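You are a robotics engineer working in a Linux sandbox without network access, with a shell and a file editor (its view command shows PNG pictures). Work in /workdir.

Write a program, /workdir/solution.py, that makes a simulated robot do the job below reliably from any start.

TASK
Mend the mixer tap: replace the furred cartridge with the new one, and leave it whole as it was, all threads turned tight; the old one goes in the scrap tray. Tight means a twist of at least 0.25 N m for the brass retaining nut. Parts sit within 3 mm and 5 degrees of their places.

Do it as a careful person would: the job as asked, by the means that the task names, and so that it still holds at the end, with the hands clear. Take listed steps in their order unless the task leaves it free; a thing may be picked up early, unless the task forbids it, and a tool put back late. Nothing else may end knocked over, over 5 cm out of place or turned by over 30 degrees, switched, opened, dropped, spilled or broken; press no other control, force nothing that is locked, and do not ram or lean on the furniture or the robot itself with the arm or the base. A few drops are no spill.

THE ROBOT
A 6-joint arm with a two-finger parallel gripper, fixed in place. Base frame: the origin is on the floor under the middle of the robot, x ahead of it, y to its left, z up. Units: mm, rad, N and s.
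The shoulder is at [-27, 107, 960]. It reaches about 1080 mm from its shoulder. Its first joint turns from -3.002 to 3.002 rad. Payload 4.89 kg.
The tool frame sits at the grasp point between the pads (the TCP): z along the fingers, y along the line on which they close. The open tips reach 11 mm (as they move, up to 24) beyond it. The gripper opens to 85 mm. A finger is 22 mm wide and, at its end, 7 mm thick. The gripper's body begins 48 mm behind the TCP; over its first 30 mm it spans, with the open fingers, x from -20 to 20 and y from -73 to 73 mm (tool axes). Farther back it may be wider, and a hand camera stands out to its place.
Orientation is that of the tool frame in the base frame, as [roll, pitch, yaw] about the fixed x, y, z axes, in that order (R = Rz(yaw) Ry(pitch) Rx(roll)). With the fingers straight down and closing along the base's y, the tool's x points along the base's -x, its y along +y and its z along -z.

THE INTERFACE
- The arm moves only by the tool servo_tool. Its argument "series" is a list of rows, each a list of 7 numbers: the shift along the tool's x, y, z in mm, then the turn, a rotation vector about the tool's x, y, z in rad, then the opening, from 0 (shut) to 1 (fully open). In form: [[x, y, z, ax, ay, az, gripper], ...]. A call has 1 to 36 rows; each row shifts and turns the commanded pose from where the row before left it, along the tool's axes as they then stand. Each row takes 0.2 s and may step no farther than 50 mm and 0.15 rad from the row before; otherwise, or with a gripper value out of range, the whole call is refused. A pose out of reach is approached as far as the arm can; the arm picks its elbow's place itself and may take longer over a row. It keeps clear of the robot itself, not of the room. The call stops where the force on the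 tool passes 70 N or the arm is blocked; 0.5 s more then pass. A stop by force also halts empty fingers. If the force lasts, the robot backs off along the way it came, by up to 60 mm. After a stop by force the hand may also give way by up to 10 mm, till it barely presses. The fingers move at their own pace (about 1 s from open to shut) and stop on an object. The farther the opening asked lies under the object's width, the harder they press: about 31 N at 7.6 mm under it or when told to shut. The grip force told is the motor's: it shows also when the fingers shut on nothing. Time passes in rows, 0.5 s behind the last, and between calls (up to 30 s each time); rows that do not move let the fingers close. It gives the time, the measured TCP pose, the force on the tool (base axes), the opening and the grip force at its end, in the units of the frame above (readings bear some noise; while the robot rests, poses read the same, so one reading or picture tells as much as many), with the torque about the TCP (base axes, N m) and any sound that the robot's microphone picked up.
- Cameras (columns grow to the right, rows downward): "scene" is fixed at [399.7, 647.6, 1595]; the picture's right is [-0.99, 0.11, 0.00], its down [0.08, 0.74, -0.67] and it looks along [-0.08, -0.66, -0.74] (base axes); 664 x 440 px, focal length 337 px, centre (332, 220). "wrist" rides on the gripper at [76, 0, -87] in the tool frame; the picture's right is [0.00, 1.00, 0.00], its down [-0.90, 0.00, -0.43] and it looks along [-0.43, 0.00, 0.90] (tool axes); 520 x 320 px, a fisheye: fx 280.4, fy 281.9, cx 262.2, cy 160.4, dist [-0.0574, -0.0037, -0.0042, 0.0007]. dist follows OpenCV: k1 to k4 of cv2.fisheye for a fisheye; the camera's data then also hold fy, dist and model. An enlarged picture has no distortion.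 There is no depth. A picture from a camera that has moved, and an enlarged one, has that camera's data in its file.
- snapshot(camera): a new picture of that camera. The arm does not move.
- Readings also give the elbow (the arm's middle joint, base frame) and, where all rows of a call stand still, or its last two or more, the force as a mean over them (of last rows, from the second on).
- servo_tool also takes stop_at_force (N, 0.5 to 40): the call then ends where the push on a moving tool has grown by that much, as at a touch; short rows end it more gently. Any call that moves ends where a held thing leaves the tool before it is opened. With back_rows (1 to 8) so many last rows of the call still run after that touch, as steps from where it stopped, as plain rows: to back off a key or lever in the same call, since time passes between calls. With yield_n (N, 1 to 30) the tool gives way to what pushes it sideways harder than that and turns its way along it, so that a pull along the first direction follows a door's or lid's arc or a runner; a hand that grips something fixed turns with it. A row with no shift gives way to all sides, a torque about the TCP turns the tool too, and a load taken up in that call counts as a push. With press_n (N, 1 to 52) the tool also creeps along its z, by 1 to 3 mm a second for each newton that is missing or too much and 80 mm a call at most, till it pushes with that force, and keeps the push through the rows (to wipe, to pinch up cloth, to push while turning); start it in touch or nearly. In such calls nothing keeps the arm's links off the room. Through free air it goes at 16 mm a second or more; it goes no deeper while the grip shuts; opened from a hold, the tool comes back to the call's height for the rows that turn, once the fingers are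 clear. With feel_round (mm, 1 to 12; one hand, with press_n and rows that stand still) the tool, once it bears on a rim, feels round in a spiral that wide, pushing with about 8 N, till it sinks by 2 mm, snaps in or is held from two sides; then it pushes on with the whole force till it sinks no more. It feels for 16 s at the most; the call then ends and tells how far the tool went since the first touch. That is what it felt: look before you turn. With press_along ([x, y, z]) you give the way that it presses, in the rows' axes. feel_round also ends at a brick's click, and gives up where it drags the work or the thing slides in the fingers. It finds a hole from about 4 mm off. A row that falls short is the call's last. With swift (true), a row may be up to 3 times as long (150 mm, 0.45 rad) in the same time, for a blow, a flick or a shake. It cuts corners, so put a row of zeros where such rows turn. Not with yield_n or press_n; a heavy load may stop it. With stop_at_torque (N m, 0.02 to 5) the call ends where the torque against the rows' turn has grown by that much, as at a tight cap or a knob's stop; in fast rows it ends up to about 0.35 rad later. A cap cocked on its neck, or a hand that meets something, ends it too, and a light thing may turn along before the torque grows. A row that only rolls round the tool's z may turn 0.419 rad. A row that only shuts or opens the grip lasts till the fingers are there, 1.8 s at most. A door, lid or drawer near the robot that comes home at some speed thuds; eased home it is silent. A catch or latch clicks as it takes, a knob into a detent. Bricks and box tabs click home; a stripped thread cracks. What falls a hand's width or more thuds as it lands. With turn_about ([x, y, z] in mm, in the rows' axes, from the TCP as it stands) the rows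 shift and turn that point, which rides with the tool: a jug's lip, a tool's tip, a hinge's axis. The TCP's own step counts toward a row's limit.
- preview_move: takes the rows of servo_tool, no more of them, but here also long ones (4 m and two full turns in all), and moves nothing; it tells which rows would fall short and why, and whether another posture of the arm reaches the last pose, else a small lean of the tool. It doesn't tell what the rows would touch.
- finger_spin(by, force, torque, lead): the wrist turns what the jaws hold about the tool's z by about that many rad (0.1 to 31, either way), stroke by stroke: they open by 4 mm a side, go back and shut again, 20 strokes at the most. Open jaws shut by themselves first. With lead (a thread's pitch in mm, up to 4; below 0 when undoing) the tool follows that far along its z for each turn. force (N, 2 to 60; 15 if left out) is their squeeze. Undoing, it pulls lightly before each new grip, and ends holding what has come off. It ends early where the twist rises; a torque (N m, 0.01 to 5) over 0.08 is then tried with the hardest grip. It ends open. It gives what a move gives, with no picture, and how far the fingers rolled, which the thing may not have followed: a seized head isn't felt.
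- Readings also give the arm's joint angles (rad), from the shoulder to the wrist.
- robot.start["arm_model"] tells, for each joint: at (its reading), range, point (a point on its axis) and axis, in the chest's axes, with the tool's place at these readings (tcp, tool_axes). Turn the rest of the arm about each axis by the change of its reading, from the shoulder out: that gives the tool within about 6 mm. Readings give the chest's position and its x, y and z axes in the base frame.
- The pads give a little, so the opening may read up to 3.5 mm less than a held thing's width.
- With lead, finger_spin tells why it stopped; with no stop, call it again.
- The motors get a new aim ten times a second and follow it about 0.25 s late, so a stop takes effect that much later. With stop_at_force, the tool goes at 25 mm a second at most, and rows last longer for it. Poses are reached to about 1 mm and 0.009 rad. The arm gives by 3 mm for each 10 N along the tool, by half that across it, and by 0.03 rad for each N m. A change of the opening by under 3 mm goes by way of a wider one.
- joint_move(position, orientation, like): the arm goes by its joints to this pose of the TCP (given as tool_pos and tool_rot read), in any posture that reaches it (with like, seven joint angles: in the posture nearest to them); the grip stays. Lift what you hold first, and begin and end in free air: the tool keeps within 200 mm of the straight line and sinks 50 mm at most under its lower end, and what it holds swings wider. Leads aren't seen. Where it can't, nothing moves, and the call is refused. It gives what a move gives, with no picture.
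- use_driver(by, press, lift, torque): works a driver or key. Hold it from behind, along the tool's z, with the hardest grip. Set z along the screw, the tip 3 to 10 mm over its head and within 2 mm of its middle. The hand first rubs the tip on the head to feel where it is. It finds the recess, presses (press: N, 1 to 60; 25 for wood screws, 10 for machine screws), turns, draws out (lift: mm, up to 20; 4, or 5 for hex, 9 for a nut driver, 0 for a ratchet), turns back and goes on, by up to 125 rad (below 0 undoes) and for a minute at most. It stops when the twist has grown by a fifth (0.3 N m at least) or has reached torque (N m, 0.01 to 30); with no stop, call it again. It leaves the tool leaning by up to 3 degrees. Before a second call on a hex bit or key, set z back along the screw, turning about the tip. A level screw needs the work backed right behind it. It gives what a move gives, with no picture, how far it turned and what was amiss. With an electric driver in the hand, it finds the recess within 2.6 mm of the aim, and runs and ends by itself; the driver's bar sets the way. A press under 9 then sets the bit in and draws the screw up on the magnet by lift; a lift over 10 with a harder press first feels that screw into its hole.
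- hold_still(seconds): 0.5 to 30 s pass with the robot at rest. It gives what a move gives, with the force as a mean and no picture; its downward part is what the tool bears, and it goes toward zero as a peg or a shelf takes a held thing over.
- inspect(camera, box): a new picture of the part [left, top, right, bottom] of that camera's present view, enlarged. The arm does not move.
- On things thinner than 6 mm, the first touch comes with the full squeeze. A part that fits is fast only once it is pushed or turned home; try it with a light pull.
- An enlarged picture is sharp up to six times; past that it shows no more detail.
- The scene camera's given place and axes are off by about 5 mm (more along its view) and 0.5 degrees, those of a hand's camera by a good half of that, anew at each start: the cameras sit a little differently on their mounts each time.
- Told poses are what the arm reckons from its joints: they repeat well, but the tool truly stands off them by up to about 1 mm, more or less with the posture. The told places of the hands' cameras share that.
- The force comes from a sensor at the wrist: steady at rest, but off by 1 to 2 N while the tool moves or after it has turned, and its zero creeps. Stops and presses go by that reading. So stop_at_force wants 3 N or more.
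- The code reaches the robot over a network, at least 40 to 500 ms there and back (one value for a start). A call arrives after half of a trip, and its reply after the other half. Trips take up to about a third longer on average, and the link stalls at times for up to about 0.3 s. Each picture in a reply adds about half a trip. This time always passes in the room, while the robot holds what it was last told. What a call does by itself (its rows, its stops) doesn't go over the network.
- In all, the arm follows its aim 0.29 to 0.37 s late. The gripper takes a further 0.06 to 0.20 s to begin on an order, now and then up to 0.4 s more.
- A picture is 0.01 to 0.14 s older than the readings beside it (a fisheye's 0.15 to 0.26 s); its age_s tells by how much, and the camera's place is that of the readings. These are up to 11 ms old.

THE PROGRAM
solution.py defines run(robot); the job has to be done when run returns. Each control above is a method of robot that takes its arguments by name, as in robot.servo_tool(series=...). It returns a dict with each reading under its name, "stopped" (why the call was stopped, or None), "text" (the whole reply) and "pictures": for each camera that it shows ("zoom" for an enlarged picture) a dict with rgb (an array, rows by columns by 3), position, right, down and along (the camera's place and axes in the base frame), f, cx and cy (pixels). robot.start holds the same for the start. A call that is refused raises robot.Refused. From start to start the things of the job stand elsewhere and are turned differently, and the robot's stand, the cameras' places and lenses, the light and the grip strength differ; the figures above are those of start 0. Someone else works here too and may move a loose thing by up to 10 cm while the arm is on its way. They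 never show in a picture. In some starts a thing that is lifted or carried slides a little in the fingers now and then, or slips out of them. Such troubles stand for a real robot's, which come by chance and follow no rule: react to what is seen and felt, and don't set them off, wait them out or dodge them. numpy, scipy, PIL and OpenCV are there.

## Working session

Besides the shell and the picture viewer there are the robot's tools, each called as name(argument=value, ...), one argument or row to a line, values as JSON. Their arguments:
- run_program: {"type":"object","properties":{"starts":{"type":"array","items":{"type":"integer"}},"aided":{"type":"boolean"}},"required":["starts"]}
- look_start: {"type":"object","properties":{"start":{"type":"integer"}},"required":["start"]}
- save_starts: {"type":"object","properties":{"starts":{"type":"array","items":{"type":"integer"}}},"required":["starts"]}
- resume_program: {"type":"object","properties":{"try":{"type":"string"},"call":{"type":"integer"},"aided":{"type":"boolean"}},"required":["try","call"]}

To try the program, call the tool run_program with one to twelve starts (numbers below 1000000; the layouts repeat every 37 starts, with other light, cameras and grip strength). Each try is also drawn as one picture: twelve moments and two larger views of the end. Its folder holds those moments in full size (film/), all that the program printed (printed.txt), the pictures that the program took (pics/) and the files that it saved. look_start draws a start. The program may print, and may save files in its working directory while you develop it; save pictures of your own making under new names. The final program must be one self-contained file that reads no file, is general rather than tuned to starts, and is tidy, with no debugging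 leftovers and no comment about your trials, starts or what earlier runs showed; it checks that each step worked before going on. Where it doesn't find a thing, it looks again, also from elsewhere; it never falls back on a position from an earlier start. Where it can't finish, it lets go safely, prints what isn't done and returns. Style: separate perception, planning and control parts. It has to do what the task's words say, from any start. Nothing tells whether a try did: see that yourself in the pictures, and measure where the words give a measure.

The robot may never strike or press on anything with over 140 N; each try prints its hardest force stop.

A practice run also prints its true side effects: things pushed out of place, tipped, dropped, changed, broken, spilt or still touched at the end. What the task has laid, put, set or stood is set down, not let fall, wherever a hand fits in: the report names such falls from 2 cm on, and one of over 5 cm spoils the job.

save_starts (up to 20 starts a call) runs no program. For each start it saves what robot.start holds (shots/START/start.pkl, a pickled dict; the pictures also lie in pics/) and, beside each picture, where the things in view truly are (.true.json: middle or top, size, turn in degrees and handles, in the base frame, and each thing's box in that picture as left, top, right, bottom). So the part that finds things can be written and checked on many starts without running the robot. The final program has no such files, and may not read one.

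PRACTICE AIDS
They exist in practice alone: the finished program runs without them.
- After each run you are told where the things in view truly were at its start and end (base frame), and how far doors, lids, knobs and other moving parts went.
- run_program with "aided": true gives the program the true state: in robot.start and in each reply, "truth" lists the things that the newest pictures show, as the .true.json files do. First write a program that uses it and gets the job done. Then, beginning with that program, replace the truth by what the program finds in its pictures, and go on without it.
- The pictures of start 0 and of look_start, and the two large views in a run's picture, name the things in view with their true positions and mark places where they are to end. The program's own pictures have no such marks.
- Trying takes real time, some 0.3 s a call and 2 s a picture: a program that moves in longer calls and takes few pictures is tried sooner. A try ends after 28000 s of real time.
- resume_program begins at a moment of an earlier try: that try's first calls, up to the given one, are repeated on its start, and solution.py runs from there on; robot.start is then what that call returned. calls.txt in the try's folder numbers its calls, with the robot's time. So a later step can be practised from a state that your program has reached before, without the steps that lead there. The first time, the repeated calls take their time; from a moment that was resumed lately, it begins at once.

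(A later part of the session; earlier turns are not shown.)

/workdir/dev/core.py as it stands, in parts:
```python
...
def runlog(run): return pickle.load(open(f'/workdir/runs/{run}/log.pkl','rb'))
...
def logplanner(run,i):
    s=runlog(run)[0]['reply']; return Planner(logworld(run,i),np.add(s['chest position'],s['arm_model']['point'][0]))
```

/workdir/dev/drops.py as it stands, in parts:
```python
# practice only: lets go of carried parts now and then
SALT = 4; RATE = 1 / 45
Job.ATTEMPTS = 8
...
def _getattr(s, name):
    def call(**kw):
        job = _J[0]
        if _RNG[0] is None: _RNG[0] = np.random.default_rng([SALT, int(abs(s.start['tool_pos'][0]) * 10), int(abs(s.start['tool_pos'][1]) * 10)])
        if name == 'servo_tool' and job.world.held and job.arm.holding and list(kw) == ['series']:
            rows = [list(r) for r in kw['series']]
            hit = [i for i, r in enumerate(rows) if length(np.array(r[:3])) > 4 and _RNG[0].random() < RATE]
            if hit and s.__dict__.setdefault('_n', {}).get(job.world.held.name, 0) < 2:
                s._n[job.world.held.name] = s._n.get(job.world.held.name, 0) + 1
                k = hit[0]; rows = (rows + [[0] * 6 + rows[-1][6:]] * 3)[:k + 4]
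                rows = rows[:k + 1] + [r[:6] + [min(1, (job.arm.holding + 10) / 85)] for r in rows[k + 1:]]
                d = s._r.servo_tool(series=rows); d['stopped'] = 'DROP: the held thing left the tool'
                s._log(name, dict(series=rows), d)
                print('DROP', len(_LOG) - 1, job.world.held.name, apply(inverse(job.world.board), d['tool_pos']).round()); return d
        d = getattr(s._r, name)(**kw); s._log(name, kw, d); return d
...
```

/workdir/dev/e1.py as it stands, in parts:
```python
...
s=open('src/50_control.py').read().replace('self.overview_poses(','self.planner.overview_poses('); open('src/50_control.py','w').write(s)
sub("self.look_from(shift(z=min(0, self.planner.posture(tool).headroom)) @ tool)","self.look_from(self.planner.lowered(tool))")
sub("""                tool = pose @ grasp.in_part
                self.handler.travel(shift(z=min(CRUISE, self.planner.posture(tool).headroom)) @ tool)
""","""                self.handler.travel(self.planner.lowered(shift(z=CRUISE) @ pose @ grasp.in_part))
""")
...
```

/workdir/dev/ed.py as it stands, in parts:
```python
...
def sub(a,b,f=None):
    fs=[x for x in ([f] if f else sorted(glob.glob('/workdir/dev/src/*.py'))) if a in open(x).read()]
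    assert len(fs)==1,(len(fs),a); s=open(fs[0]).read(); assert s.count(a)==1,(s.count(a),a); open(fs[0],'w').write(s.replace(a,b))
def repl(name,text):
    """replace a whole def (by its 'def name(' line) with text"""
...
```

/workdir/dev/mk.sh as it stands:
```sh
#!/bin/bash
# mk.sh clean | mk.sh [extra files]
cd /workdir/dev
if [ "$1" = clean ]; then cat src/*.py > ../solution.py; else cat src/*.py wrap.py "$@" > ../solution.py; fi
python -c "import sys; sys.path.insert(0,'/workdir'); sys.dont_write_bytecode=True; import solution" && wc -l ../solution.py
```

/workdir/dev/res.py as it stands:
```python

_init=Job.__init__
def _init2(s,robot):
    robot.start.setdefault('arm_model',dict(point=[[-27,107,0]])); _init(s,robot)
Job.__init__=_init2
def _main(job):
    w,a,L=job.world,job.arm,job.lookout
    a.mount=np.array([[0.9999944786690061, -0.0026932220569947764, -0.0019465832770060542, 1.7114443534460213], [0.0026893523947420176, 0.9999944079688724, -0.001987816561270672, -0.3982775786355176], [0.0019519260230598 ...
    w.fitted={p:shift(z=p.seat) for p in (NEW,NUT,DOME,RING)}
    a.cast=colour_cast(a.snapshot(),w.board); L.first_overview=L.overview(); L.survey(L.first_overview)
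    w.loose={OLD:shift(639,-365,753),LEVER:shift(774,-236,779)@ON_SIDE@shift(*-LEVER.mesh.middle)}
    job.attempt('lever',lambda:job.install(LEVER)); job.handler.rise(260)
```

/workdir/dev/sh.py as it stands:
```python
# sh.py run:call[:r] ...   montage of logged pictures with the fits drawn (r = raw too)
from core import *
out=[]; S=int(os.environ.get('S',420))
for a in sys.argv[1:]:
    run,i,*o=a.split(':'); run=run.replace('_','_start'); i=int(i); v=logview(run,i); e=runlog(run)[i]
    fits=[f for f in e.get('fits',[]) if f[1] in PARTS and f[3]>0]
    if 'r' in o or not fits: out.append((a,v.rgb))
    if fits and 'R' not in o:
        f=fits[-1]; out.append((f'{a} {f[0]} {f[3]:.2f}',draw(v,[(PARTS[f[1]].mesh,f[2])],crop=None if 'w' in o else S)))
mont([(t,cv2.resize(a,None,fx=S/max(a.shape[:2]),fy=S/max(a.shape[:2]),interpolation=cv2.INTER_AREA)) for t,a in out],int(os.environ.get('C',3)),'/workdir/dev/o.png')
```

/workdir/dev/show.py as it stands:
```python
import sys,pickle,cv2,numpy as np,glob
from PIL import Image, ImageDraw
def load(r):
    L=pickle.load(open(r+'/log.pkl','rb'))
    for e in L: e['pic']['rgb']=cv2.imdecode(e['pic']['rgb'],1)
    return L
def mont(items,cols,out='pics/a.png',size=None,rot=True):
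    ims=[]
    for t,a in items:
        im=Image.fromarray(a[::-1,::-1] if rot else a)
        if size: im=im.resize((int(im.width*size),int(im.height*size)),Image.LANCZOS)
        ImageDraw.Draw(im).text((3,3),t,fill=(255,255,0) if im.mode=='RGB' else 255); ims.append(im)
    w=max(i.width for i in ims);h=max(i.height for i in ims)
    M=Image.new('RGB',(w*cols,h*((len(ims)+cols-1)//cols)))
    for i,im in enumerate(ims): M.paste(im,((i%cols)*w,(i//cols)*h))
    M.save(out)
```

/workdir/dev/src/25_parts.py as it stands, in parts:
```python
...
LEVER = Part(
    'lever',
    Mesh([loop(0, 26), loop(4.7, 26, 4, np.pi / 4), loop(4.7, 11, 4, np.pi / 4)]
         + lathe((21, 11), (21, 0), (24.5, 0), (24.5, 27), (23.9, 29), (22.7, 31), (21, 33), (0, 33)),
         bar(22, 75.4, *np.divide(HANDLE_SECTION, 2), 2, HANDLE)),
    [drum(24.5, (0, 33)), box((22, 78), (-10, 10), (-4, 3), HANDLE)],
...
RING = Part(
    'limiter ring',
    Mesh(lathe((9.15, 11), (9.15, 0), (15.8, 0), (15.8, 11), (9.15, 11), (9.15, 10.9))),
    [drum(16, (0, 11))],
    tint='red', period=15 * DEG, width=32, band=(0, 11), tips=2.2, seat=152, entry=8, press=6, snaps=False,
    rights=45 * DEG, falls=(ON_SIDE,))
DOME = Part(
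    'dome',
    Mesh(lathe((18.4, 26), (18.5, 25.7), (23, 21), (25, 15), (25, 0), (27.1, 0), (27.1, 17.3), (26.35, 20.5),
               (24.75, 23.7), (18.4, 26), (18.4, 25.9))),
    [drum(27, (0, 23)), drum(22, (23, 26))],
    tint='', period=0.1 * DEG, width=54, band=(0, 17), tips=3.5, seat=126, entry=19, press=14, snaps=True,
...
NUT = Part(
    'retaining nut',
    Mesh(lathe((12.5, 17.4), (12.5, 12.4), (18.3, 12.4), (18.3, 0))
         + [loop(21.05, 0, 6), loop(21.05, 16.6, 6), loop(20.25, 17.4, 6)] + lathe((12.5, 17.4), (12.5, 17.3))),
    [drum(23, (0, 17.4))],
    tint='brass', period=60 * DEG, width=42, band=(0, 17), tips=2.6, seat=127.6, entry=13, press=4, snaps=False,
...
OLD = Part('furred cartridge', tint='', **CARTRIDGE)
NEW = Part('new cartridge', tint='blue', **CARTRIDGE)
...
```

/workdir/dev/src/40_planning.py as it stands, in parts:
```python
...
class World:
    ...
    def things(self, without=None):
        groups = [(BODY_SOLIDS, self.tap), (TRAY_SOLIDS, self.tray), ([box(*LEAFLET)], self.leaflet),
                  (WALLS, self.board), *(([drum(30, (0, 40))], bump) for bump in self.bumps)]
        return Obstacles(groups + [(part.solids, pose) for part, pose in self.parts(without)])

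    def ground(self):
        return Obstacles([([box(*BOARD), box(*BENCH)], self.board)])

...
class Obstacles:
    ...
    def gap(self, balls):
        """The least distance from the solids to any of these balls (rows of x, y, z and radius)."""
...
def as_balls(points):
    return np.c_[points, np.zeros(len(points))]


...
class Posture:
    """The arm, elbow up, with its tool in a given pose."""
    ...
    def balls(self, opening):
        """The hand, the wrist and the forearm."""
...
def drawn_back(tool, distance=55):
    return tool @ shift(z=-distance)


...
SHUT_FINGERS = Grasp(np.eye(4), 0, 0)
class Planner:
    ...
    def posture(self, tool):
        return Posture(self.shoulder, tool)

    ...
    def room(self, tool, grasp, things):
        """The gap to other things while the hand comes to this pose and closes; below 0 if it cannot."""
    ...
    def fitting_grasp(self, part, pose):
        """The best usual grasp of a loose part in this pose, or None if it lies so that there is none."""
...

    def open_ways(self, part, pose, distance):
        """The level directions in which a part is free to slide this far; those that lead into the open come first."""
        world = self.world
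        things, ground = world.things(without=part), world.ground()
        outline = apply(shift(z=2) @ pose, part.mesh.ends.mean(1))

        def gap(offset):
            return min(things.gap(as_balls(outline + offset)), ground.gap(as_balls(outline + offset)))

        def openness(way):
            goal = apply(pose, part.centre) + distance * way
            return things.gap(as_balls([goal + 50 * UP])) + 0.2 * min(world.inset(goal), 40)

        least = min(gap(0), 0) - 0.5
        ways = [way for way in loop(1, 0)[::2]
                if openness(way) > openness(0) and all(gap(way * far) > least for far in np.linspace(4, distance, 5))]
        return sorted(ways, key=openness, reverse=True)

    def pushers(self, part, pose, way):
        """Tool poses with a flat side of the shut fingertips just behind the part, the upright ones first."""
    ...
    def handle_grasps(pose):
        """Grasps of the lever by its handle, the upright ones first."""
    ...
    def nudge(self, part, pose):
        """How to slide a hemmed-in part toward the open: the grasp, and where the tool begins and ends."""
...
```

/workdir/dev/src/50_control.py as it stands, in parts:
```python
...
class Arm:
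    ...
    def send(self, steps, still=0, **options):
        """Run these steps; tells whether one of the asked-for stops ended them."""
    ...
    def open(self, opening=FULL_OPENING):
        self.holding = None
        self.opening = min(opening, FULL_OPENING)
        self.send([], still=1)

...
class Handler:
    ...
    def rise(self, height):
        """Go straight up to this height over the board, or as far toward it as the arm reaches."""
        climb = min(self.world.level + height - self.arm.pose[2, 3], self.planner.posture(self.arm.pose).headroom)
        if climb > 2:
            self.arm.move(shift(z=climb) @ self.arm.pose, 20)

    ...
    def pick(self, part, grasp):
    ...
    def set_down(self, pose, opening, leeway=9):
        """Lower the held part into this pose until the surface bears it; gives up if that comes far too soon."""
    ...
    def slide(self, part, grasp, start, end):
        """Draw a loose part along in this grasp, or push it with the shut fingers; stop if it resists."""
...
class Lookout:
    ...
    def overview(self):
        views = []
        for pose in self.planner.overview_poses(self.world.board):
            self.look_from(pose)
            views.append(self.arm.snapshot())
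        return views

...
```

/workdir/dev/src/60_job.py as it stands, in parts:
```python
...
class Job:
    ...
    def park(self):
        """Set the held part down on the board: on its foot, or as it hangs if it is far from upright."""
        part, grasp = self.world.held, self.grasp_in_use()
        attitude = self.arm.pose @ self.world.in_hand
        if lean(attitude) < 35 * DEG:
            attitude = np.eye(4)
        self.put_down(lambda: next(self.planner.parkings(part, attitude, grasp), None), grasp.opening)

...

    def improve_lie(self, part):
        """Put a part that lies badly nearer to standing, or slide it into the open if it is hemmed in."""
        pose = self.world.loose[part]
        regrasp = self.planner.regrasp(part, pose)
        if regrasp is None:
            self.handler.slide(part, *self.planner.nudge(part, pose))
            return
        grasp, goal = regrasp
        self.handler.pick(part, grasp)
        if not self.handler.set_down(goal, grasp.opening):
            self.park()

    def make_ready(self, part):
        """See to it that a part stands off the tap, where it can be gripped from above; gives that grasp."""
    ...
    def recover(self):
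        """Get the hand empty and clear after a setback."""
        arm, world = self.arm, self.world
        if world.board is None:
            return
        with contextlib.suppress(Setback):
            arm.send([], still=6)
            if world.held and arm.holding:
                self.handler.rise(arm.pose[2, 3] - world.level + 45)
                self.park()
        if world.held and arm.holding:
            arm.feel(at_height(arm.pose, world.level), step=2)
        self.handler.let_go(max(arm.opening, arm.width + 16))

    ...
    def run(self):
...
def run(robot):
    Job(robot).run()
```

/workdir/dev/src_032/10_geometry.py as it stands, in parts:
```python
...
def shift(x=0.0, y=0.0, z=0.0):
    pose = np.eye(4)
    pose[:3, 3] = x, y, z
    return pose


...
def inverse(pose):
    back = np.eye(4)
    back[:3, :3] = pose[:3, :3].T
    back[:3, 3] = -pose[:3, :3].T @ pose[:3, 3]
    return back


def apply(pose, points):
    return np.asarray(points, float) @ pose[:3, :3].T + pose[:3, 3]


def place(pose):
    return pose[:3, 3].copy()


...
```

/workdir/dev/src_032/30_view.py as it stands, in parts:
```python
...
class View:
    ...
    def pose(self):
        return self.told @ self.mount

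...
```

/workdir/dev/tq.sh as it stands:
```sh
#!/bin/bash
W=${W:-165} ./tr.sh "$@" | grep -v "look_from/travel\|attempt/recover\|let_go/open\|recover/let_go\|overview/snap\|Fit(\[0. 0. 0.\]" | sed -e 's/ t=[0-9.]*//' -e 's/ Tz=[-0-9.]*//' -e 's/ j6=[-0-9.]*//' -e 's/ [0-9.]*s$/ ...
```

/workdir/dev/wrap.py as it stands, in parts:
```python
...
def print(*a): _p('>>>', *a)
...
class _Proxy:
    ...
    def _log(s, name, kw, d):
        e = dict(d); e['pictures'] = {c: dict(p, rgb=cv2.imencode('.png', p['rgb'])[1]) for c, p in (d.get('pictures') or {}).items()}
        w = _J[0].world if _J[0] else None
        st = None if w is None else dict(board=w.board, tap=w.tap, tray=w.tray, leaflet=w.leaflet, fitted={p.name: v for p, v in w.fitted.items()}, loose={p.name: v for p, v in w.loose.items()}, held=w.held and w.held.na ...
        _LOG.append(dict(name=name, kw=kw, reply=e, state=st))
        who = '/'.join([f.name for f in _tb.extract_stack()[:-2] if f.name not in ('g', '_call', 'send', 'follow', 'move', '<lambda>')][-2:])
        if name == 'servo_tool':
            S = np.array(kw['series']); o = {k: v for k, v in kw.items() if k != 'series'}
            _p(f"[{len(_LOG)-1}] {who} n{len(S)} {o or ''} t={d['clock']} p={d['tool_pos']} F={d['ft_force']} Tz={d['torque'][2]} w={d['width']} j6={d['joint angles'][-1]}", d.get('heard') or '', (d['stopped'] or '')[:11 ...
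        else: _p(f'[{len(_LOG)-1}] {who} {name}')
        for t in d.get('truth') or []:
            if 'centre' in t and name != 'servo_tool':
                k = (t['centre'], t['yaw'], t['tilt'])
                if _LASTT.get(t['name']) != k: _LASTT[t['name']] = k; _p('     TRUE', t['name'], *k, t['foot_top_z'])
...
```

run_program(
  starts=[1,2,5,8,13,23],
  aided=true,
)

```text
start 1: the program ran to its end; ended at 1763 s after 772 calls; force stops 0; side effects: mixer cartridge was dropped, not set down; mixer lever was dropped, not set down; mixer nut was dropped, not set down; picture: runs/035_start1/film.png
truly, at the start (base frame, mm): new cartridge middle [668.0, -337.0, 789.0], turned 128.0 degrees; chrome dome cover middle [852.0, -322.0, 888.0], turned -135.0 degrees; tap lever middle [834.0, -304.0, 923.0], turned -135.0 degrees; scrap tray top [725.0, -470.0, 753.0], turned -135.0 degrees
truly, at the end (base frame, mm): chrome dome cover middle [855.0, -323.0, 888.0], turned -82.0 degrees; tap lever middle [837.0, -305.0, 923.0], turned -136.0 degrees; furred cartridge middle [726.0, -471.0, 793.0], turned -135.0 degrees; scrap tray top [726.0, -471.0, 753.0], turned -135.0 degrees; scrap tray middle [726.0, -471.0, 764.0], turned -135.0 degrees; mixer tap body middle [838.0, -307.0, 812.0], turned -135.0 degrees; tap repair work board middle [835.0, -305.0, 744.0], turned -135.0 degrees; mixer tap leaflet middle [1073.0, -478.0, 873.0], turned -145.0 degrees
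Setback (fit the new cartridge): a pose was out of reach.
Setback (fit the retaining nut): the retaining nut lies where the hand cannot get at it.
The nut was tightened to 0.41 N m.
SLID dome [ 10. -55.  26.] by 50 to [-21. -85.  17.]
Setback (fit the limiter ring): the limiter ring lies where the hand cannot get at it.
SLID lever [ 103. -188.   25.] by 50 to [ 100. -234.   25.]
calls 773 cpu 375

start 2: the program ran to its end; ended at 1722 s after 638 calls; force stops 0; side effects: mixer lever was dropped, not set down; mixer nut was dropped, not set down; mixer cartridge was dropped, not set down; picture: runs/035_start2/film.png
truly, at the start (base frame, mm): new cartridge middle [654.0, -186.0, 780.0], turned 110.0 degrees; chrome dome cover middle [530.0, -225.0, 888.0], turned -90.0 degrees; tap lever middle [504.0, -225.0, 923.0], turned -90.0 degrees; scrap tray top [545.0, -420.0, 753.0], turned -90.0 degrees; mixer tap body middle [506.0, -225.0, 812.0], turned -90.0 degrees; mixer tap leaflet middle [829.0, -236.0, 873.0], turned -97.0 degrees
truly, at the end (base frame, mm): new cartridge middle [531.0, -226.0, 887.0], turned 91.0 degrees; heat limiter ring middle [531.0, -226.0, 906.0], turned 89.0 degrees; brass retaining nut middle [531.0, -226.0, 885.0], turned -88.0 degrees; chrome dome cover middle [531.0, -226.0, 888.0], turned 74.0 degrees; tap lever middle [460.0, -186.0, 778.0], turned -90.0 degrees; furred cartridge middle [545.0, -421.0, 793.0], turned -90.0 degrees; scrap tray top [545.0, -420.0, 753.0], turned -90.0 degrees; mixer tap body middle [507.0, -226.0, 812.0], turned -90.0 degrees; tap repair work board middle [505.0, -225.0, 744.0], turned -90.0 degrees; scrap tray middle [545.0, -420.0, 764.0], turned -90.0 degrees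; mixer tap leaflet middle [829.0, -236.0, 873.0], turned -97.0 degrees
Setback (fit the new cartridge): the new cartridge lies where the hand cannot get at it.
SLID retaining nut [  7. -47.  23.] by 50 to [-34. -56.  23.]
The nut was tightened to 0.46 N m.
SLID dome [ 19. -84.  26.] by 50 to [ 62. -85.  26.]
Setback (fit the limiter ring): the limiter ring lies where the hand cannot get at it.
Setback (fit the lever): the lever lies where the hand cannot get at it.
Setback (fit the lever): the lever lies where the hand cannot get at it.
Setback (fit the lever): the lever lies where the hand cannot get at it.
Setback (fit the lever): the lever lies where the hand cannot get at it.
Setback (fit the lever): the lever lies where the hand cannot get at it.
Setback (fit the lever): the lever lies where the hand cannot get at it.
Setback (fit the lever): the lever lies where the hand cannot get at it.
Setback (fit the lever): the lever lies where the hand cannot get at it.
Stopped: it went wrong too often. Not done: fit the lever; see that the furred cartridge is still in the tray.
calls 639 cpu 650

start 5: the program ran to its end; ended at 1659 s after 739 calls; force stops 0; side effects: mixer cartridge was dropped, not set down; mixer nut was dropped, not set down; mixer lever was dropped, not set down; picture: runs/035_start5/film.png
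truly, at the start (base frame, mm): new cartridge middle [638.0, 215.0, 758.0], turned -95.0 degrees; chrome dome cover middle [830.0, 375.0, 888.0], turned -90.0 degrees; tap lever middle [804.0, 375.0, 923.0], turned -90.0 degrees; scrap tray top [794.0, 168.0, 753.0], turned -101.0 degrees
truly, at the end (base frame, mm): chrome dome cover middle [831.0, 374.0, 888.0], turned 89.0 degrees; tap lever middle [805.0, 374.0, 923.0], turned -91.0 degrees; furred cartridge middle [794.0, 167.0, 793.0], turned -90.0 degrees; scrap tray top [794.0, 168.0, 753.0], turned -101.0 degrees; scrap tray middle [794.0, 168.0, 764.0], turned -101.0 degrees; mixer tap body middle [807.0, 374.0, 812.0], turned -90.0 degrees; tap repair work board middle [805.0, 375.0, 744.0], turned -90.0 degrees; mixer tap leaflet middle [1095.0, 375.0, 873.0], turned -86.0 degrees
SLID new cartridge [ 23. -40.  39.] by 50 to [-147.  -66.    8.]
SLID retaining nut [  1. -50.  26.] by 18 to [-11. -52.  26.]
The nut was tightened to 0.42 N m.
SLID dome [  8. -54.  26.] by 32 to [-17. -65.  22.]
SLID limiter ring [ -41. -132.    6.] by 50 to [ -55. -173.    6.]
SLID lever [  84. -165.   24.] by 50 to [  85. -209.   25.]
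calls 740 cpu 340

start 8: the program ran to its end; ended at 1364 s after 589 calls; force stops 0; side effects: mixer nut was dropped, not set down; mixer cartridge was dropped, not set down; mixer lever was dropped, not set down; picture: runs/035_start8/film.png
truly, at the start (base frame, mm): new cartridge middle [588.0, -324.0, 789.0], turned 163.0 degrees; chrome dome cover middle [746.0, -286.0, 888.0], turned -135.0 degrees; tap lever middle [728.0, -268.0, 923.0], turned -135.0 degrees; scrap tray top [619.0, -435.0, 753.0], turned -135.0 degrees
truly, at the end (base frame, mm): chrome dome cover middle [747.0, -286.0, 888.0], turned -5.0 degrees; tap lever middle [729.0, -268.0, 923.0], turned -136.0 degrees; furred cartridge middle [620.0, -435.0, 793.0], turned -135.0 degrees; scrap tray top [619.0, -435.0, 753.0], turned -135.0 degrees; scrap tray middle [619.0, -435.0, 764.0], turned -135.0 degrees; mixer tap body middle [731.0, -269.0, 812.0], turned -135.0 degrees; tap repair work board middle [729.0, -269.0, 744.0], turned -135.0 degrees; mixer tap leaflet middle [941.0, -392.0, 873.0], turned -139.0 degrees
SLID new cartridge [ -8. -46.  39.] by 50 to [ -8. -55.  38.]
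SLID retaining nut [ 50. -90.   9.] by 50 to [ 90. -91.   9.]
The nut was tightened to 0.54 N m.
SLID dome [ 31. -47.  26.] by 50 to [ -4. -73.  19.]
SLID limiter ring [ 30. -34.  23.] by 18 to [ 19. -40.  23.]
SLID lever [ 19. -50.  31.] by 50 to [ 34. -95.  13.]
calls 590 cpu 291

start 13: the program ran to its end; ended at 1621 s after 611 calls; force stops 0; side effects: mixer lever was dropped, not set down; mixer cartridge was dropped, not set down; mixer nut was dropped, not set down; picture: runs/035_start13/film.png
truly, at the start (base frame, mm): new cartridge middle [824.0, 294.0, 758.0], turned 73.0 degrees; chrome dome cover middle [680.0, 325.0, 888.0], turned -90.0 degrees; tap lever middle [654.0, 325.0, 923.0], turned -90.0 degrees; scrap tray top [705.0, 181.0, 753.0], turned -101.0 degrees
truly, at the end (base frame, mm): chrome dome cover middle [678.0, 324.0, 888.0], turned 37.0 degrees; tap lever middle [653.0, 324.0, 923.0], turned -89.0 degrees; furred cartridge middle [704.0, 180.0, 793.0], turned -90.0 degrees; scrap tray top [704.0, 181.0, 753.0], turned -101.0 degrees; scrap tray middle [704.0, 181.0, 764.0], turned -101.0 degrees; mixer tap body middle [655.0, 324.0, 812.0], turned -90.0 degrees; tap repair work board middle [654.0, 325.0, 744.0], turned -90.0 degrees; mixer tap leaflet middle [939.0, 422.0, 873.0], turned -82.0 degrees
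SLID new cartridge [-11. -45.  38.] by 50 to [-12. -51.  35.]
SLID retaining nut [ 33. -79.  21.] by 50 to [ 76. -88.  21.]
The nut was tightened to 0.49 N m.
SLID dome [-17. -53.  25.] by 50 to [  5. -89.   9.]
SLID limiter ring [ -1. -45.  22.] by 50 to [ -5. -45.  22.]
SLID lever [ -3. -54.  27.] by 50 to [-17. -50.  28.]
calls 612 cpu 277

start 23: the program ran to its end; ended at 702 s after 306 calls; force stops 0; side effects: none; picture: runs/035_start23/film.png
truly, at the start (base frame, mm): new cartridge middle [526.0, -271.0, 780.0], turned 165.0 degrees; chrome dome cover middle [640.0, -392.0, 888.0], turned -135.0 degrees; tap lever middle [622.0, -374.0, 923.0], turned -135.0 degrees; scrap tray top [430.0, -485.0, 753.0], turned 141.0 degrees; scrap tray middle [430.0, -485.0, 764.0], turned 141.0 degrees; mixer tap body middle [623.0, -375.0, 812.0], turned -135.0 degrees
truly, at the end (base frame, mm): new cartridge middle [641.0, -392.0, 887.0], turned 44.0 degrees; heat limiter ring middle [559.0, -480.0, 754.0], turned -134.0 degrees; brass retaining nut middle [689.0, -295.0, 758.0], turned 41.0 degrees; chrome dome cover middle [800.0, -241.0, 762.0], turned -135.0 degrees; tap lever middle [722.0, -285.0, 770.0], turned -136.0 degrees; furred cartridge middle [431.0, -485.0, 793.0], turned -134.0 degrees; scrap tray top [430.0, -485.0, 753.0], turned 141.0 degrees; mixer tap body middle [624.0, -376.0, 812.0], turned -135.0 degrees; tap repair work board middle [623.0, -375.0, 744.0], turned -135.0 degrees; scrap tray middle [430.0, -485.0, 764.0], turned 141.0 degrees
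Setback (fit the new cartridge): a pose was out of reach.
Setback (fit the retaining nut): the retaining nut lies where the hand cannot get at it.
Setback (fit the retaining nut): the retaining nut lies where the hand cannot get at it.
Setback (fit the retaining nut): the retaining nut lies where the hand cannot get at it.
Setback (fit the retaining nut): the retaining nut lies where the hand cannot get at it.
Setback (fit the retaining nut): the retaining nut lies where the hand cannot get at it.
Setback (fit the retaining nut): the retaining nut lies where the hand cannot get at it.
Setback (fit the retaining nut): the retaining nut lies where the hand cannot get at it.
Setback (fit the retaining nut): the retaining nut lies where the hand cannot get at it.
Stopped: it went wrong too often. Not done: fit the retaining nut; fit the dome; fit the limiter ring; fit the lever; see that the furred cartridge is still in the tray.
calls 307 cpu 200
```

```bash
cd /workdir/dev; f() { sed -e 's/, / /g' -e 's/  */ /g' -e 's/ t=[0-9.]*//' -e 's/ Tz=[-0-9.]*//'| cut -c1-150; }; grep "examine retaining nut\|examine lever" ../runs/035_start23/trace.txt | head -4 | f; for s in 23 1; do grep -B2 "a pose was out of reach" ../runs/035_start$s/trace.txt | f; done; grep "examine lever" ../runs/035_start2/trace.txt | tail -10 | head -3 | f
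S=300 C=4 python sh.py $(for s in 23 2; do grep "close_up inspect" ../runs/035_start$s/trace.txt | tail -2 | sed -e "s/^\[\([0-9]*\)\].*/035_$s:\1:R:r/"; done)
```

```text
 * examine lever -> [ 736.4 -304.5 749. ] b[ -5.2 -130.3 0. ] h0.3 l0.0 0.3s
 * examine retaining nut -> [ 530.8 -551.6 749. ] b[-35.4 189.8 0. ] h-0.0 l0.0 0.3s
 * examine retaining nut -> [ 531. -551.7 749. ] b[-35.6 189.6 0. ] h-0.1 l0.0 0.3s
 * examine retaining nut -> None 10.2s
 * nudge new cartridge -> (Grasp([0. 0. 0.] z[0.0 0.0 1.0] y[0.0 1.0 0.0] 0) [ 616.6 -326.9 800.4] b[ 63.4 -29.6 51.4] h120.1 l120.0 [ 664.9 -339.9 80
[186] slide/travel n24 p=[629.1 -282.8 859.7] F=[-4.0 3.6 -0.6] w=0.0 j6=-1.686 OUT OF REACH
>>> Setback (fit the new cartridge): a pose was out of reach.
 * nudge new cartridge -> (Grasp([0. 0. 0.] z[0.0 0.0 1.0] y[0.0 1.0 0.0] 0) [ 755.9 -233.8 798.5] b[129.7 6.5 49.7] h134.9 l120.0 [ 805.9 -233.8 798.
[209] slide/travel n26 p=[757.3 -187.8 867.6] F=[0.2 -1.2 1.9] w=0.0 j6=-1.799 OUT OF REACH
>>> Setback (fit the new cartridge): a pose was out of reach.
 * examine lever -> None 44.5s
 * examine lever -> None 29.1s
 * examine lever -> [ 492.8 -186.7 783.9] b[ 37.5 -38.9 35.1] h0.1 l48.3 21.4s
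```

View /workdir/dev/o.png

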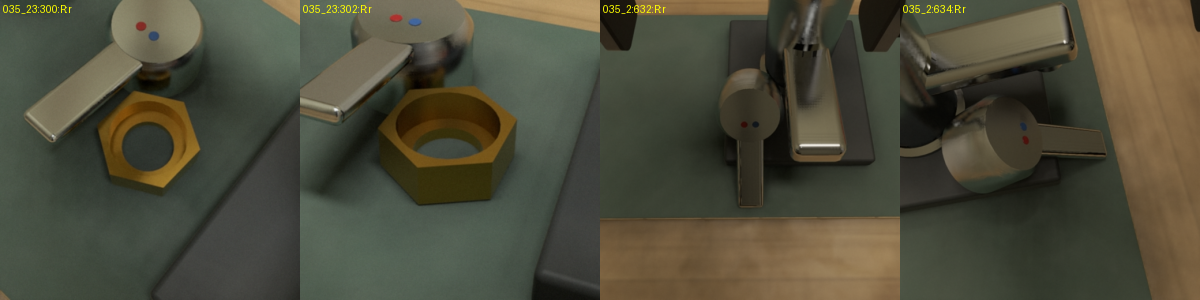

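```bash
cd /workdir/dev; OMP_NUM_THREADS=1 python - <<'E'
from core import *
for r,i in (('035_start23',186),('035_start1',209)):
    e=runlog(r)[i]['reply']; t=e['text']; k=t.find('out of reach'); print(t[max(0,k-120):k+160].replace('\n',' | '), e['joint angles'])
print(runlog('035_start1')[0]['reply']['arm_model']['range'])
r='035_start2'; P=logplanner(r,635); w=P.world; pose=w.loose[LEVER]; B=inverse(w.tap); things=w.things(without=LEVER)
print(apply(B@pose,LEVER.centre))
for d in (50,18): print(d,[round(np.degrees(np.arctan2(*(B[:3,:3]@x)[1::-1]))) for x in P.open_ways(LEVER,pose,d)])
def why(t,g):
    p=P.posture(t); q=P.posture(drawn_back(t)); b=p.balls(g.opening); return f'{place(B@t).round()} z{(B@t)[:3,2]} poss {p.possible},{q.possible} span {q.span:.0f} ahead {q.ahead:.0f} roll {p.roll:.1f} gap {things.gap(b):.1f} gr {w.ground().gap(b):.1f} room {P.room(t,g,things):.1f}'
for g in P.handle_grasps(pose)[:4]: print('H',why(pose@g.in_part,g))
for t in list(P.pushers(LEVER,pose,w.tap[:3,0]))[13:36:2][::3]: print('P',why(t,SHUT_FINGERS))
E
```

```text
th: 0.0 | finger_force: 20.8 | joint angles: [-0.347, 0.707, 0.0, 1.778, 2.62, 2.587, -1.686] | elbow: [322.0, -88.0, 1283.1] | out of reach, approached as far as the arm can: row 23 (row 23: the arm would meet the robot's body; short by 2.0 mm and 0.052 rad) | joints allow a turn about th [-0.347, 0.707, 0.0, 1.778, 2.62, 2.587, -1.686]
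th: 0.0 | finger_force: 22.9 | joint angles: [-0.169, 0.824, 0.0, 1.534, 2.616, 2.56, -1.799] | elbow: [368.8, -45.1, 1249.1] | out of reach, approached as far as the arm can: row 25 (row 25: the arm would meet the robot's body; short by 3.0 mm and 0.087 rad) | joints allow a turn about th [-0.169, 0.824, 0.0, 1.534, 2.616, 2.56, -1.799]
[[-2.96706, 2.96706], [-1.65806, 1.95477], [0.0, 0.0], [0.03491, 2.86234], [-1.15192, 4.76475], [-2.96706, 2.96706], [-3.05433, 3.05433]]
[ 48.26 -38.94  43.42]
50 [-89, -74, -104, -59, -119, -44, -134, -29, -14]
18 [-89, -104, -74, -119, -59, -44, -134, -29, -149, -14, -164]
H [116. -38.  28.] z[-0.63 -0.01 -0.78] poss False,False span 119 ahead 114 roll 2.0 gap 8.7 gr 3.6 room -1.0
H [120. -38.  33.] z[-0.63 -0.01 -0.78] poss False,False span 118 ahead 111 roll 2.0 gap 14.3 gr 8.3 room -1.0
P [  3. -43.  62.] z[-0.    0.5  -0.87] poss True,True span 364 ahead 353 roll -2.0 gap -5.6 gr 35.4 room -1.0
P [  3. -43.  62.] z[-0.    0.5  -0.87] poss True,True span 364 ahead 353 roll 1.1 gap -5.6 gr 35.4 room -1.0
P [  3. -30.  60.] z[-0.   -0.71 -0.71] poss True,True span 539 ahead 525 roll -2.6 gap -23.7 gr 35.4 room -1.0
P [  3. -27.  57.] z[-0.   -0.87 -0.5 ] poss True,True span 586 ahead 581 roll 0.4 gap -23.7 gr 35.4 room -1.0
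```

```bash
cd /workdir/dev; OMP_NUM_THREADS=1 python - <<'E'
from core import *
rows=[]
for d in sorted(glob.glob('/workdir/runs/02[2-8]_*/log.pkl')+glob.glob('/workdir/runs/035_*/log.pkl')):
    L=pickle.load(open(d,'rb')); s=L[0]['reply']
    if 'arm_model' not in s: continue
    sh=np.add(s['chest position'],s['arm_model']['point'][0])
    for e in L:
        r=e['reply']
        if e['name']=='servo_tool' and (abs(r['joint angles'][5]-1.57)>0.85 or 'out of reach' in r['text']):
            T=shift(*r['tool_pos']); T[:3,:3]=Rotation.from_euler('xyz',r['tool_rot']).as_matrix(); p=Posture(sh,T)
            rows.append((round(r['joint angles'][5],1),round(r['joint angles'][4],1),round(r['joint angles'][6]*2)/2,round(float(p.sideways@T[:3,2]),1),'OOR' if 'out of reach' in r['text'] else ''))
print(sorted(set(rows)))
E
```

```text
[(0.5, 1.9, 1.0, 0.9, ''), (0.5, 2.1, 1.0, 0.9, ''), (0.5, 2.2, 1.0, 0.9, ''), (0.6, 1.9, 1.0, 0.8, ''), (0.6, 2.0, 1.0, 0.8, ''), (2.5, 1.3, -1.0, -0.8, ''), (2.5, 1.4, -1.0, -0.8, ''), (2.5, 1.6, -1.0, -0.8, ''), (2.6, 1.3, -1.0, -0.8, ''), (2.6, 1.4, -1.0, -0.8, ''), (2.6, 1.5, -1.5, -0.9, ''), (2.6, 1.5, -1.0, -0.8, ''), (2.6, 1.6, -1.5, -0.9, ''), (2.6, 1.6, -1.0, -0.8, ''), (2.6, 1.7, -1.5, -0.9, ''), (2.6, 1.8, -1.5, -0.9, ''), (2.6, 1.9, -2.0, -0.9, ''), (2.6, 1.9, -1.5, -0.9, ''), (2.6, 1.9, -1.0, -0.8, ''), (2.6, 2.0, -2.0, -0.9, ''), (2.6, 2.0, -1.5, -0.9, ''), (2.6, 2.0, -1.0, -0.8, ''), (2.6, 2.1, -2.0, -0.9, ''), (2.6, 2.1, -1.5, -0.9, ''), (2.6, 2.2, -2.0, -0.9, ''), (2.6, 2.2, -1.5, -0.9, ''), (2.6, 2.2, -1.0, -0.9, ''), (2.6, 2.3, -2.0, -0.9, ''), (2.6, 2.3, -1.5, -0.9, ''), (2.6, 2.4, -2.0, -0.9, ''), (2.6, 2.4, -1.5, -0.9, ''), (2.6, 2.4, -1.5, -0.8, ''), (2.6, 2.6, -2.0, -0.8, ''), (2.6, 2.6, -2.0, -0.8, 'OOR'), (2.6, 2.6,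 -1.5, -0.9, 'OOR'), (2.6, 2.6, -1.5, -0.8, '')]
```

```bash
cd /workdir/dev; python - <<'E'
from ed import *
sub('''    def open_ways(self, part, pose, distance):
''','''    def neighbour(self, part):
        """Another loose part that lies close against this one and can be picked up, or None."""
        outline = as_balls(apply(self.world.loose[part], part.mesh.corners))
        for other, pose in self.world.loose.items():
            if other is not part and Obstacles([(other.solids, pose)]).gap(outline) < 16:
                if self.fitting_grasp(other, pose):
                    return other
        return None

    def open_ways(self, part, pose, distance):
''')
repl('improve_lie','''
    def make_room(self, part):
        """Free a part that is hemmed in: move what lies against it, or else slide it into the open."""
        other = self.planner.neighbour(part)
        if other:
            self.handler.pick(other, self.make_ready(other))
            self.park()
        else:
            self.handler.slide(part, *self.planner.nudge(part, self.world.loose[part]))

    def improve_lie(self, part):
        """Put a part that lies badly nearer to standing."""
        regrasp = self.planner.regrasp(part, self.world.loose[part])
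        if regrasp is None:
            self.make_room(part)
            return
        grasp, goal = regrasp
        self.handler.pick(part, grasp)
        if not self.handler.set_down(goal, grasp.opening):
            self.park()
''')
E
awk 'length>120{print FILENAME":"FNR": "$0}' src/*.py
cat > rs2.py <<'E'
# rs2.py RUN PART : writes res.py that carries on from the last snapshot of a traced run
from core import *
r=sys.argv[1]; L=runlog(r); i=max(k for k,e in enumerate(L) if e['name']=='snapshot'); st=L[-1]['state']; s=L[0]['reply']
A=lambda x: 'None' if x is None else f'np.array({np.asarray(x).tolist()})'
D=lambda d: '{'+', '.join(f'_P[{k!r}]:{A(v)}' for k,v in d.items())+'}'
open('res.py','w').write(f'''
_init=Job.__init__; _P={{p.name:p for p in (LEVER,RING,DOME,NUT,OLD,NEW)}}
def _init2(s,robot):
    robot.start.setdefault('arm_model',dict(point={s['arm_model']['point'][:1]})); _init(s,robot)
Job.__init__=_init2
def _main(job):
    w,a,L=job.world,job.arm,job.lookout
    a.mount={A(st['mount'])}; a.cast={A(st['cast'])}; w.board={A(st['board'])}; w.tap={A(st['tap'])}; w.tray={A(st['tray'])}; w.leaflet={A(st['leaflet'])}
    w.fitted={D(st['fitted'])}; w.loose={D(st['loose'])}; L.first_overview=L.overview()
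    steps=job.steps(); k=[n for n,_ in steps].index({sys.argv[2]!r}); job.steps=lambda:steps[k:]; job.run()
'''); print('call',i)
E
python rs2.py 035_start23 'fit the retaining nut'; grep snapshot ../runs/035_start23/calls.txt | tail -1; ./mk.sh res.py
```

```text
call 155
155 299.8 s snapshot
2335 ../solution.py
```

```bash
cd /workdir/dev; sed -i "s/    robot.start.setdefault/    robot.start.update(robot.snapshot(camera='wrist')); robot.start.setdefault/" rs2.py; python rs2.py 035_start23 'fit the retaining nut'; ./mk.sh res.py
```

```text
call 155
2335 ../solution.py
```

resume_program(
  try="035_start23",
  call=305,
)

```text
start 23: the program ran to its end; ended at 1114 s after 219 calls; force stops 0; side effects: none; picture: runs/036_start23/film.png
truly, at the start (base frame, mm): new cartridge middle [526.0, -271.0, 780.0], turned 165.0 degrees; chrome dome cover middle [640.0, -392.0, 888.0], turned -135.0 degrees; tap lever middle [622.0, -374.0, 923.0], turned -135.0 degrees; scrap tray top [430.0, -485.0, 753.0], turned 141.0 degrees; scrap tray middle [430.0, -485.0, 764.0], turned 141.0 degrees; mixer tap body middle [623.0, -375.0, 812.0], turned -135.0 degrees
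truly, at the end (base frame, mm): chrome dome cover middle [641.0, -393.0, 888.0], turned -135.0 degrees; tap lever middle [623.0, -375.0, 923.0], turned -134.0 degrees; furred cartridge middle [431.0, -485.0, 793.0], turned -134.0 degrees; scrap tray top [431.0, -485.0, 753.0], turned 141.0 degrees; scrap tray middle [431.0, -485.0, 764.0], turned 141.0 degrees; mixer tap body middle [625.0, -376.0, 812.0], turned -135.0 degrees; tap repair work board middle [623.0, -375.0, 744.0], turned -135.0 degrees; mixer tap leaflet middle [738.0, -674.0, 873.0], turned -154.0 degrees
The nut was tightened to 0.46 N m.
calls 220 cpu 41
```

```bash
cd /workdir/dev; python - <<'E'
from ed import *
sub('''            arm.send([], still=6)
            if world.held and arm.holding:
                self.handler.rise(''','''            arm.send([], still=6)
            if world.held and arm.width > arm.opening + 2:
                arm.holding = arm.width
                self.handler.rise(''')
E
sed -i 's/^SALT = 4;/SALT = 5;/' drops.py; sed -i "s/print('DROP', len(_LOG) - 1, job.world.held.name, apply(inverse(job.world.board), d\['tool_pos'\]).round())/_p('DROP', job.world.held.name)/" drops.py; cp -r src src_037; ./mk.sh drops.py
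```

```text
2349 ../solution.py
```

run_program(
  starts=[3,6,10,14,17,21,27,35],
  aided=true,
)

```text
start 3: the program ran to its end; ended at 1727 s after 861 calls; force stops 0; side effects: mixer worn was dropped, not set down; picture: runs/037_start3/film.png
truly, at the start (base frame, mm): new cartridge middle [711.0, -326.0, 789.0], turned -99.0 degrees; chrome dome cover middle [781.0, -251.0, 888.0], turned -135.0 degrees; tap lever middle [763.0, -233.0, 923.0], turned -135.0 degrees; scrap tray top [591.0, -360.0, 753.0], turned -133.0 degrees; scrap tray middle [591.0, -360.0, 764.0], turned -133.0 degrees
truly, at the end (base frame, mm): chrome dome cover middle [782.0, -254.0, 888.0], turned -19.0 degrees; tap lever middle [764.0, -236.0, 923.0], turned -135.0 degrees; furred cartridge middle [589.0, -363.0, 793.0], turned -15.0 degrees; scrap tray top [590.0, -363.0, 753.0], turned -133.0 degrees; scrap tray middle [590.0, -363.0, 764.0], turned -133.0 degrees; mixer tap body middle [765.0, -237.0, 812.0], turned -135.0 degrees; tap repair work board middle [764.0, -234.0, 744.0], turned -135.0 degrees; mixer tap leaflet middle [993.0, -318.0, 873.0], turned -137.0 degrees
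Setback (fit the retaining nut): the retaining nut does not find its way in.
Setback (fit the retaining nut): the retaining nut does not find its way in.
The nut was tightened to 0.55 N m.
calls 862 cpu 205

start 6: the program ran to its end; ended at 587 s after 152 calls; force stops 0; side effects: none; picture: runs/037_start6/film.png
truly, at the start (base frame, mm): new cartridge middle [605.0, 84.0, 780.0], turned -91.0 degrees; chrome dome cover middle [780.0, 225.0, 888.0], turned -90.0 degrees; tap lever middle [754.0, 225.0, 923.0], turned -90.0 degrees; scrap tray top [754.0, 21.0, 753.0], turned 15.0 degrees
truly, at the end (base frame, mm): new cartridge middle [605.0, 84.0, 780.0], turned -91.0 degrees; heat limiter ring middle [780.0, 225.0, 906.0], turned -90.0 degrees; brass retaining nut middle [780.0, 225.0, 885.0], turned -90.0 degrees; chrome dome cover middle [780.0, 225.0, 888.0], turned -90.0 degrees; furred cartridge middle [780.0, 225.0, 887.0], turned -90.0 degrees; scrap tray top [754.0, 21.0, 753.0], turned 15.0 degrees; scrap tray middle [754.0, 21.0, 764.0], turned 15.0 degrees; mixer tap body middle [756.0, 225.0, 812.0], turned -90.0 degrees; tap repair work board middle [755.0, 225.0, 744.0], turned -90.0 degrees; mixer tap leaflet middle [1033.0, 289.0, 873.0], turned -73.0 degrees
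Stopped: the lever is nowhere to be seen. Not done: take off the lever; take off the limiter ring; take off the dome; take off the retaining nut; put the furred cartridge in the scrap tray; fit the new cartridge; fit the retaining nut; fit the dome; fit the limiter ring; fit the lever; see that the furred cartridge is still in the tray.
calls 153 cpu 338

start 10: the program ran to its end; ended at 627 s after 293 calls; force stops 0; side effects: none; picture: runs/037_start10/film.png
truly, at the start (base frame, mm): new cartridge middle [703.0, -201.0, 758.0], turned 42.0 degrees; chrome dome cover middle [852.0, -321.0, 888.0], turned -135.0 degrees; tap lever middle [834.0, -303.0, 923.0], turned -135.0 degrees; scrap tray top [725.0, -470.0, 753.0], turned -135.0 degrees
truly, at the end (base frame, mm): new cartridge middle [707.0, -348.0, 789.0], turned -136.0 degrees; heat limiter ring middle [646.0, -411.0, 754.0], turned -135.0 degrees; brass retaining nut middle [777.0, -389.0, 758.0], turned -75.0 degrees; chrome dome cover middle [947.0, -120.0, 762.0], turned -106.0 degrees; tap lever middle [872.0, -172.0, 770.0], turned -135.0 degrees; furred cartridge middle [725.0, -471.0, 793.0], turned -136.0 degrees; scrap tray top [725.0, -470.0, 753.0], turned -135.0 degrees; mixer tap body middle [835.0, -305.0, 812.0], turned -135.0 degrees; scrap tray middle [725.0, -470.0, 764.0], turned -135.0 degrees; tap repair work board middle [834.0, -304.0, 744.0], turned -135.0 degrees; mixer tap leaflet middle [1048.0, -532.0, 873.0], turned -134.0 degrees; parcel work board middle [891.0, -360.0, 602.0], turned -135.0 degrees
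Setback (fit the new cartridge): the new cartridge lies where the hand cannot get at it.
Setback (fit the new cartridge): the new cartridge lies where the hand cannot get at it.
Setback (fit the new cartridge): the new cartridge lies where the hand cannot get at it.
Setback (fit the new cartridge): the new cartridge lies where the hand cannot get at it.
Setback (fit the new cartridge): the new cartridge lies where the hand cannot get at it.
Setback (fit the new cartridge): the new cartridge lies where the hand cannot get at it.
Setback (fit the new cartridge): the new cartridge lies where the hand cannot get at it.
Stopped: it went wrong too often. Not done: fit the new cartridge; fit the retaining nut; fit the dome; fit the limiter ring; fit the lever; see that the furred cartridge is still in the tray.
calls 294 cpu 139

start 14: the program ran to its end; ended at 1024 s after 515 calls; force stops 0; side effects: mixer worn was dropped, not set down; picture: runs/037_start14/film.png
truly, at the start (base frame, mm): new cartridge middle [600.0, -358.0, 789.0], turned 55.0 degrees; chrome dome cover middle [781.0, -321.0, 888.0], turned -135.0 degrees; tap lever middle [763.0, -303.0, 923.0], turned -135.0 degrees; scrap tray top [654.0, -470.0, 753.0], turned -135.0 degrees
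truly, at the end (base frame, mm): chrome dome cover middle [782.0, -321.0, 888.0], turned 7.0 degrees; tap lever middle [764.0, -303.0, 923.0], turned -135.0 degrees; furred cartridge middle [654.0, -469.0, 793.0], turned -136.0 degrees; scrap tray top [654.0, -470.0, 753.0], turned -135.0 degrees; scrap tray middle [654.0, -470.0, 764.0], turned -135.0 degrees; mixer tap body middle [765.0, -304.0, 812.0], turned -135.0 degrees; mixer tap leaflet middle [913.0, -503.0, 873.0], turned -137.0 degrees; tap repair work board middle [764.0, -303.0, 744.0], turned -135.0 degrees
The nut was tightened to 0.41 N m.
calls 516 cpu 113

start 17: the program ran to its end; ended at 748 s after 399 calls; force stops 0; side effects: mixer worn was dropped, not set down; picture: runs/037_start17/film.png
truly, at the start (base frame, mm): new cartridge middle [707.0, -325.0, 789.0], turned -62.0 degrees; chrome dome cover middle [781.0, -251.0, 888.0], turned -135.0 degrees; tap lever middle [763.0, -233.0, 923.0], turned -135.0 degrees; scrap tray top [654.0, -399.0, 753.0], turned -135.0 degrees; mixer tap body middle [765.0, -234.0, 812.0], turned -135.0 degrees
truly, at the end (base frame, mm): new cartridge middle [780.0, -249.0, 887.0], turned -135.0 degrees; heat limiter ring middle [630.0, -282.0, 754.0], turned -135.0 degrees; brass retaining nut middle [780.0, -249.0, 885.0], turned -135.0 degrees; chrome dome cover middle [780.0, -249.0, 888.0], turned -136.0 degrees; tap lever middle [853.0, -138.0, 770.0], turned -135.0 degrees; furred cartridge middle [654.0, -399.0, 793.0], turned -136.0 degrees; scrap tray top [654.0, -399.0, 753.0], turned -135.0 degrees; mixer tap body middle [763.0, -233.0, 812.0], turned -135.0 degrees; scrap tray middle [654.0, -399.0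, 764.0], turned -135.0 degrees; tap repair work board middle [763.0, -232.0, 744.0], turned -135.0 degrees; mixer tap leaflet middle [928.0, -429.0, 873.0], turned -127.0 degrees
The nut was tightened to 0.49 N m.
Setback (fit the limiter ring): the fingers closed to 17 mm on a part of 32 mm.
Setback (fit the limiter ring): the fingers closed to 17 mm on a part of 32 mm.
Setback (fit the limiter ring): the fingers closed to 17 mm on a part of 32 mm.
Setback (fit the limiter ring): the fingers closed to 17 mm on a part of 32 mm.
Setback (fit the limiter ring): the fingers closed to 17 mm on a part of 32 mm.
Setback (fit the limiter ring): the fingers closed to 17 mm on a part of 32 mm.
Setback (fit the limiter ring): the fingers closed to 17 mm on a part of 32 mm.
Stopped: it went wrong too often. Not done: fit the limiter ring; fit the lever; see that the furred cartridge is still in the tray.
calls 400 cpu 43

start 21: the program ran to its end; ended at 1046 s after 491 calls; force stops 0; side effects: none; picture: runs/037_start21/film.png
truly, at the start (base frame, mm): new cartridge middle [639.0, 91.0, 780.0], turned -145.0 degrees; chrome dome cover middle [830.0, 175.0, 888.0], turned -90.0 degrees; tap lever middle [804.0, 175.0, 923.0], turned -90.0 degrees; scrap tray top [732.0, -30.0, 753.0], turned 86.0 degrees
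truly, at the end (base frame, mm): chrome dome cover middle [832.0, 176.0, 888.0], turned 93.0 degrees; tap lever middle [806.0, 175.0, 923.0], turned -88.0 degrees; furred cartridge middle [733.0, -28.0, 793.0], turned -89.0 degrees; scrap tray top [733.0, -29.0, 753.0], turned 86.0 degrees; scrap tray middle [733.0, -29.0, 764.0], turned 86.0 degrees; mixer tap body middle [808.0, 176.0, 812.0], turned -90.0 degrees; tap repair work board middle [806.0, 176.0, 744.0], turned -90.0 degrees; mixer tap leaflet middle [1063.0, 81.0, 873.0], turned -95.0 degrees
The nut was tightened to 0.43 N m.
calls 492 cpu 99

start 27: the program ran to its end; ended at 804 s after 416 calls; force stops 0; side effects: none; picture: runs/037_start27/film.png
truly, at the start (base frame, mm): new cartridge middle [659.0, -293.0, 780.0], turned -89.0 degrees; chrome dome cover middle [817.0, -357.0, 888.0], turned -135.0 degrees; tap lever middle [799.0, -339.0, 923.0], turned -135.0 degrees; scrap tray top [760.0, -474.0, 753.0], turned -41.0 degrees
truly, at the end (base frame, mm): chrome dome cover middle [817.0, -357.0, 888.0], turned -136.0 degrees; tap lever middle [798.0, -339.0, 923.0], turned -134.0 degrees; furred cartridge middle [760.0, -475.0, 793.0], turned -136.0 degrees; scrap tray top [760.0, -474.0, 753.0], turned -41.0 degrees; scrap tray middle [760.0, -474.0, 764.0], turned -41.0 degrees; mixer tap body middle [800.0, -340.0, 812.0], turned -135.0 degrees; tap repair work board middle [799.0, -339.0, 744.0], turned -135.0 degrees; mixer tap leaflet middle [1052.0, -519.0, 873.0], turned -140.0 degrees; parcel work board middle [856.0, -396.0, 602.0], turned -135.0 degrees
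The nut was tightened to 0.43 N m.
calls 417 cpu 69

start 35: the program ran to its end; ended at 778 s after 392 calls; force stops 0; side effects: none; picture: runs/037_start35/film.png
truly, at the start (base frame, mm): new cartridge middle [509.0, -352.0, 780.0], turned 18.0 degrees; chrome dome cover middle [781.0, -322.0, 888.0], turned -135.0 degrees; tap lever middle [763.0, -304.0, 923.0], turned -135.0 degrees; scrap tray top [641.0, -368.0, 753.0], turned 135.0 degrees
truly, at the end (base frame, mm): chrome dome cover middle [781.0, -321.0, 888.0], turned 36.0 degrees; tap lever middle [763.0, -303.0, 923.0], turned -135.0 degrees; furred cartridge middle [638.0, -366.0, 793.0], turned -135.0 degrees; scrap tray top [641.0, -368.0, 753.0], turned 135.0 degrees; scrap tray middle [641.0, -368.0, 764.0], turned 135.0 degrees; mixer tap body middle [764.0, -305.0, 812.0], turned -135.0 degrees; tap repair work board middle [764.0, -304.0, 744.0], turned -135.0 degrees; mixer tap leaflet middle [918.0, -629.0, 873.0], turned -124.0 degrees
The nut was tightened to 0.41 N m.
calls 393 cpu 63
```

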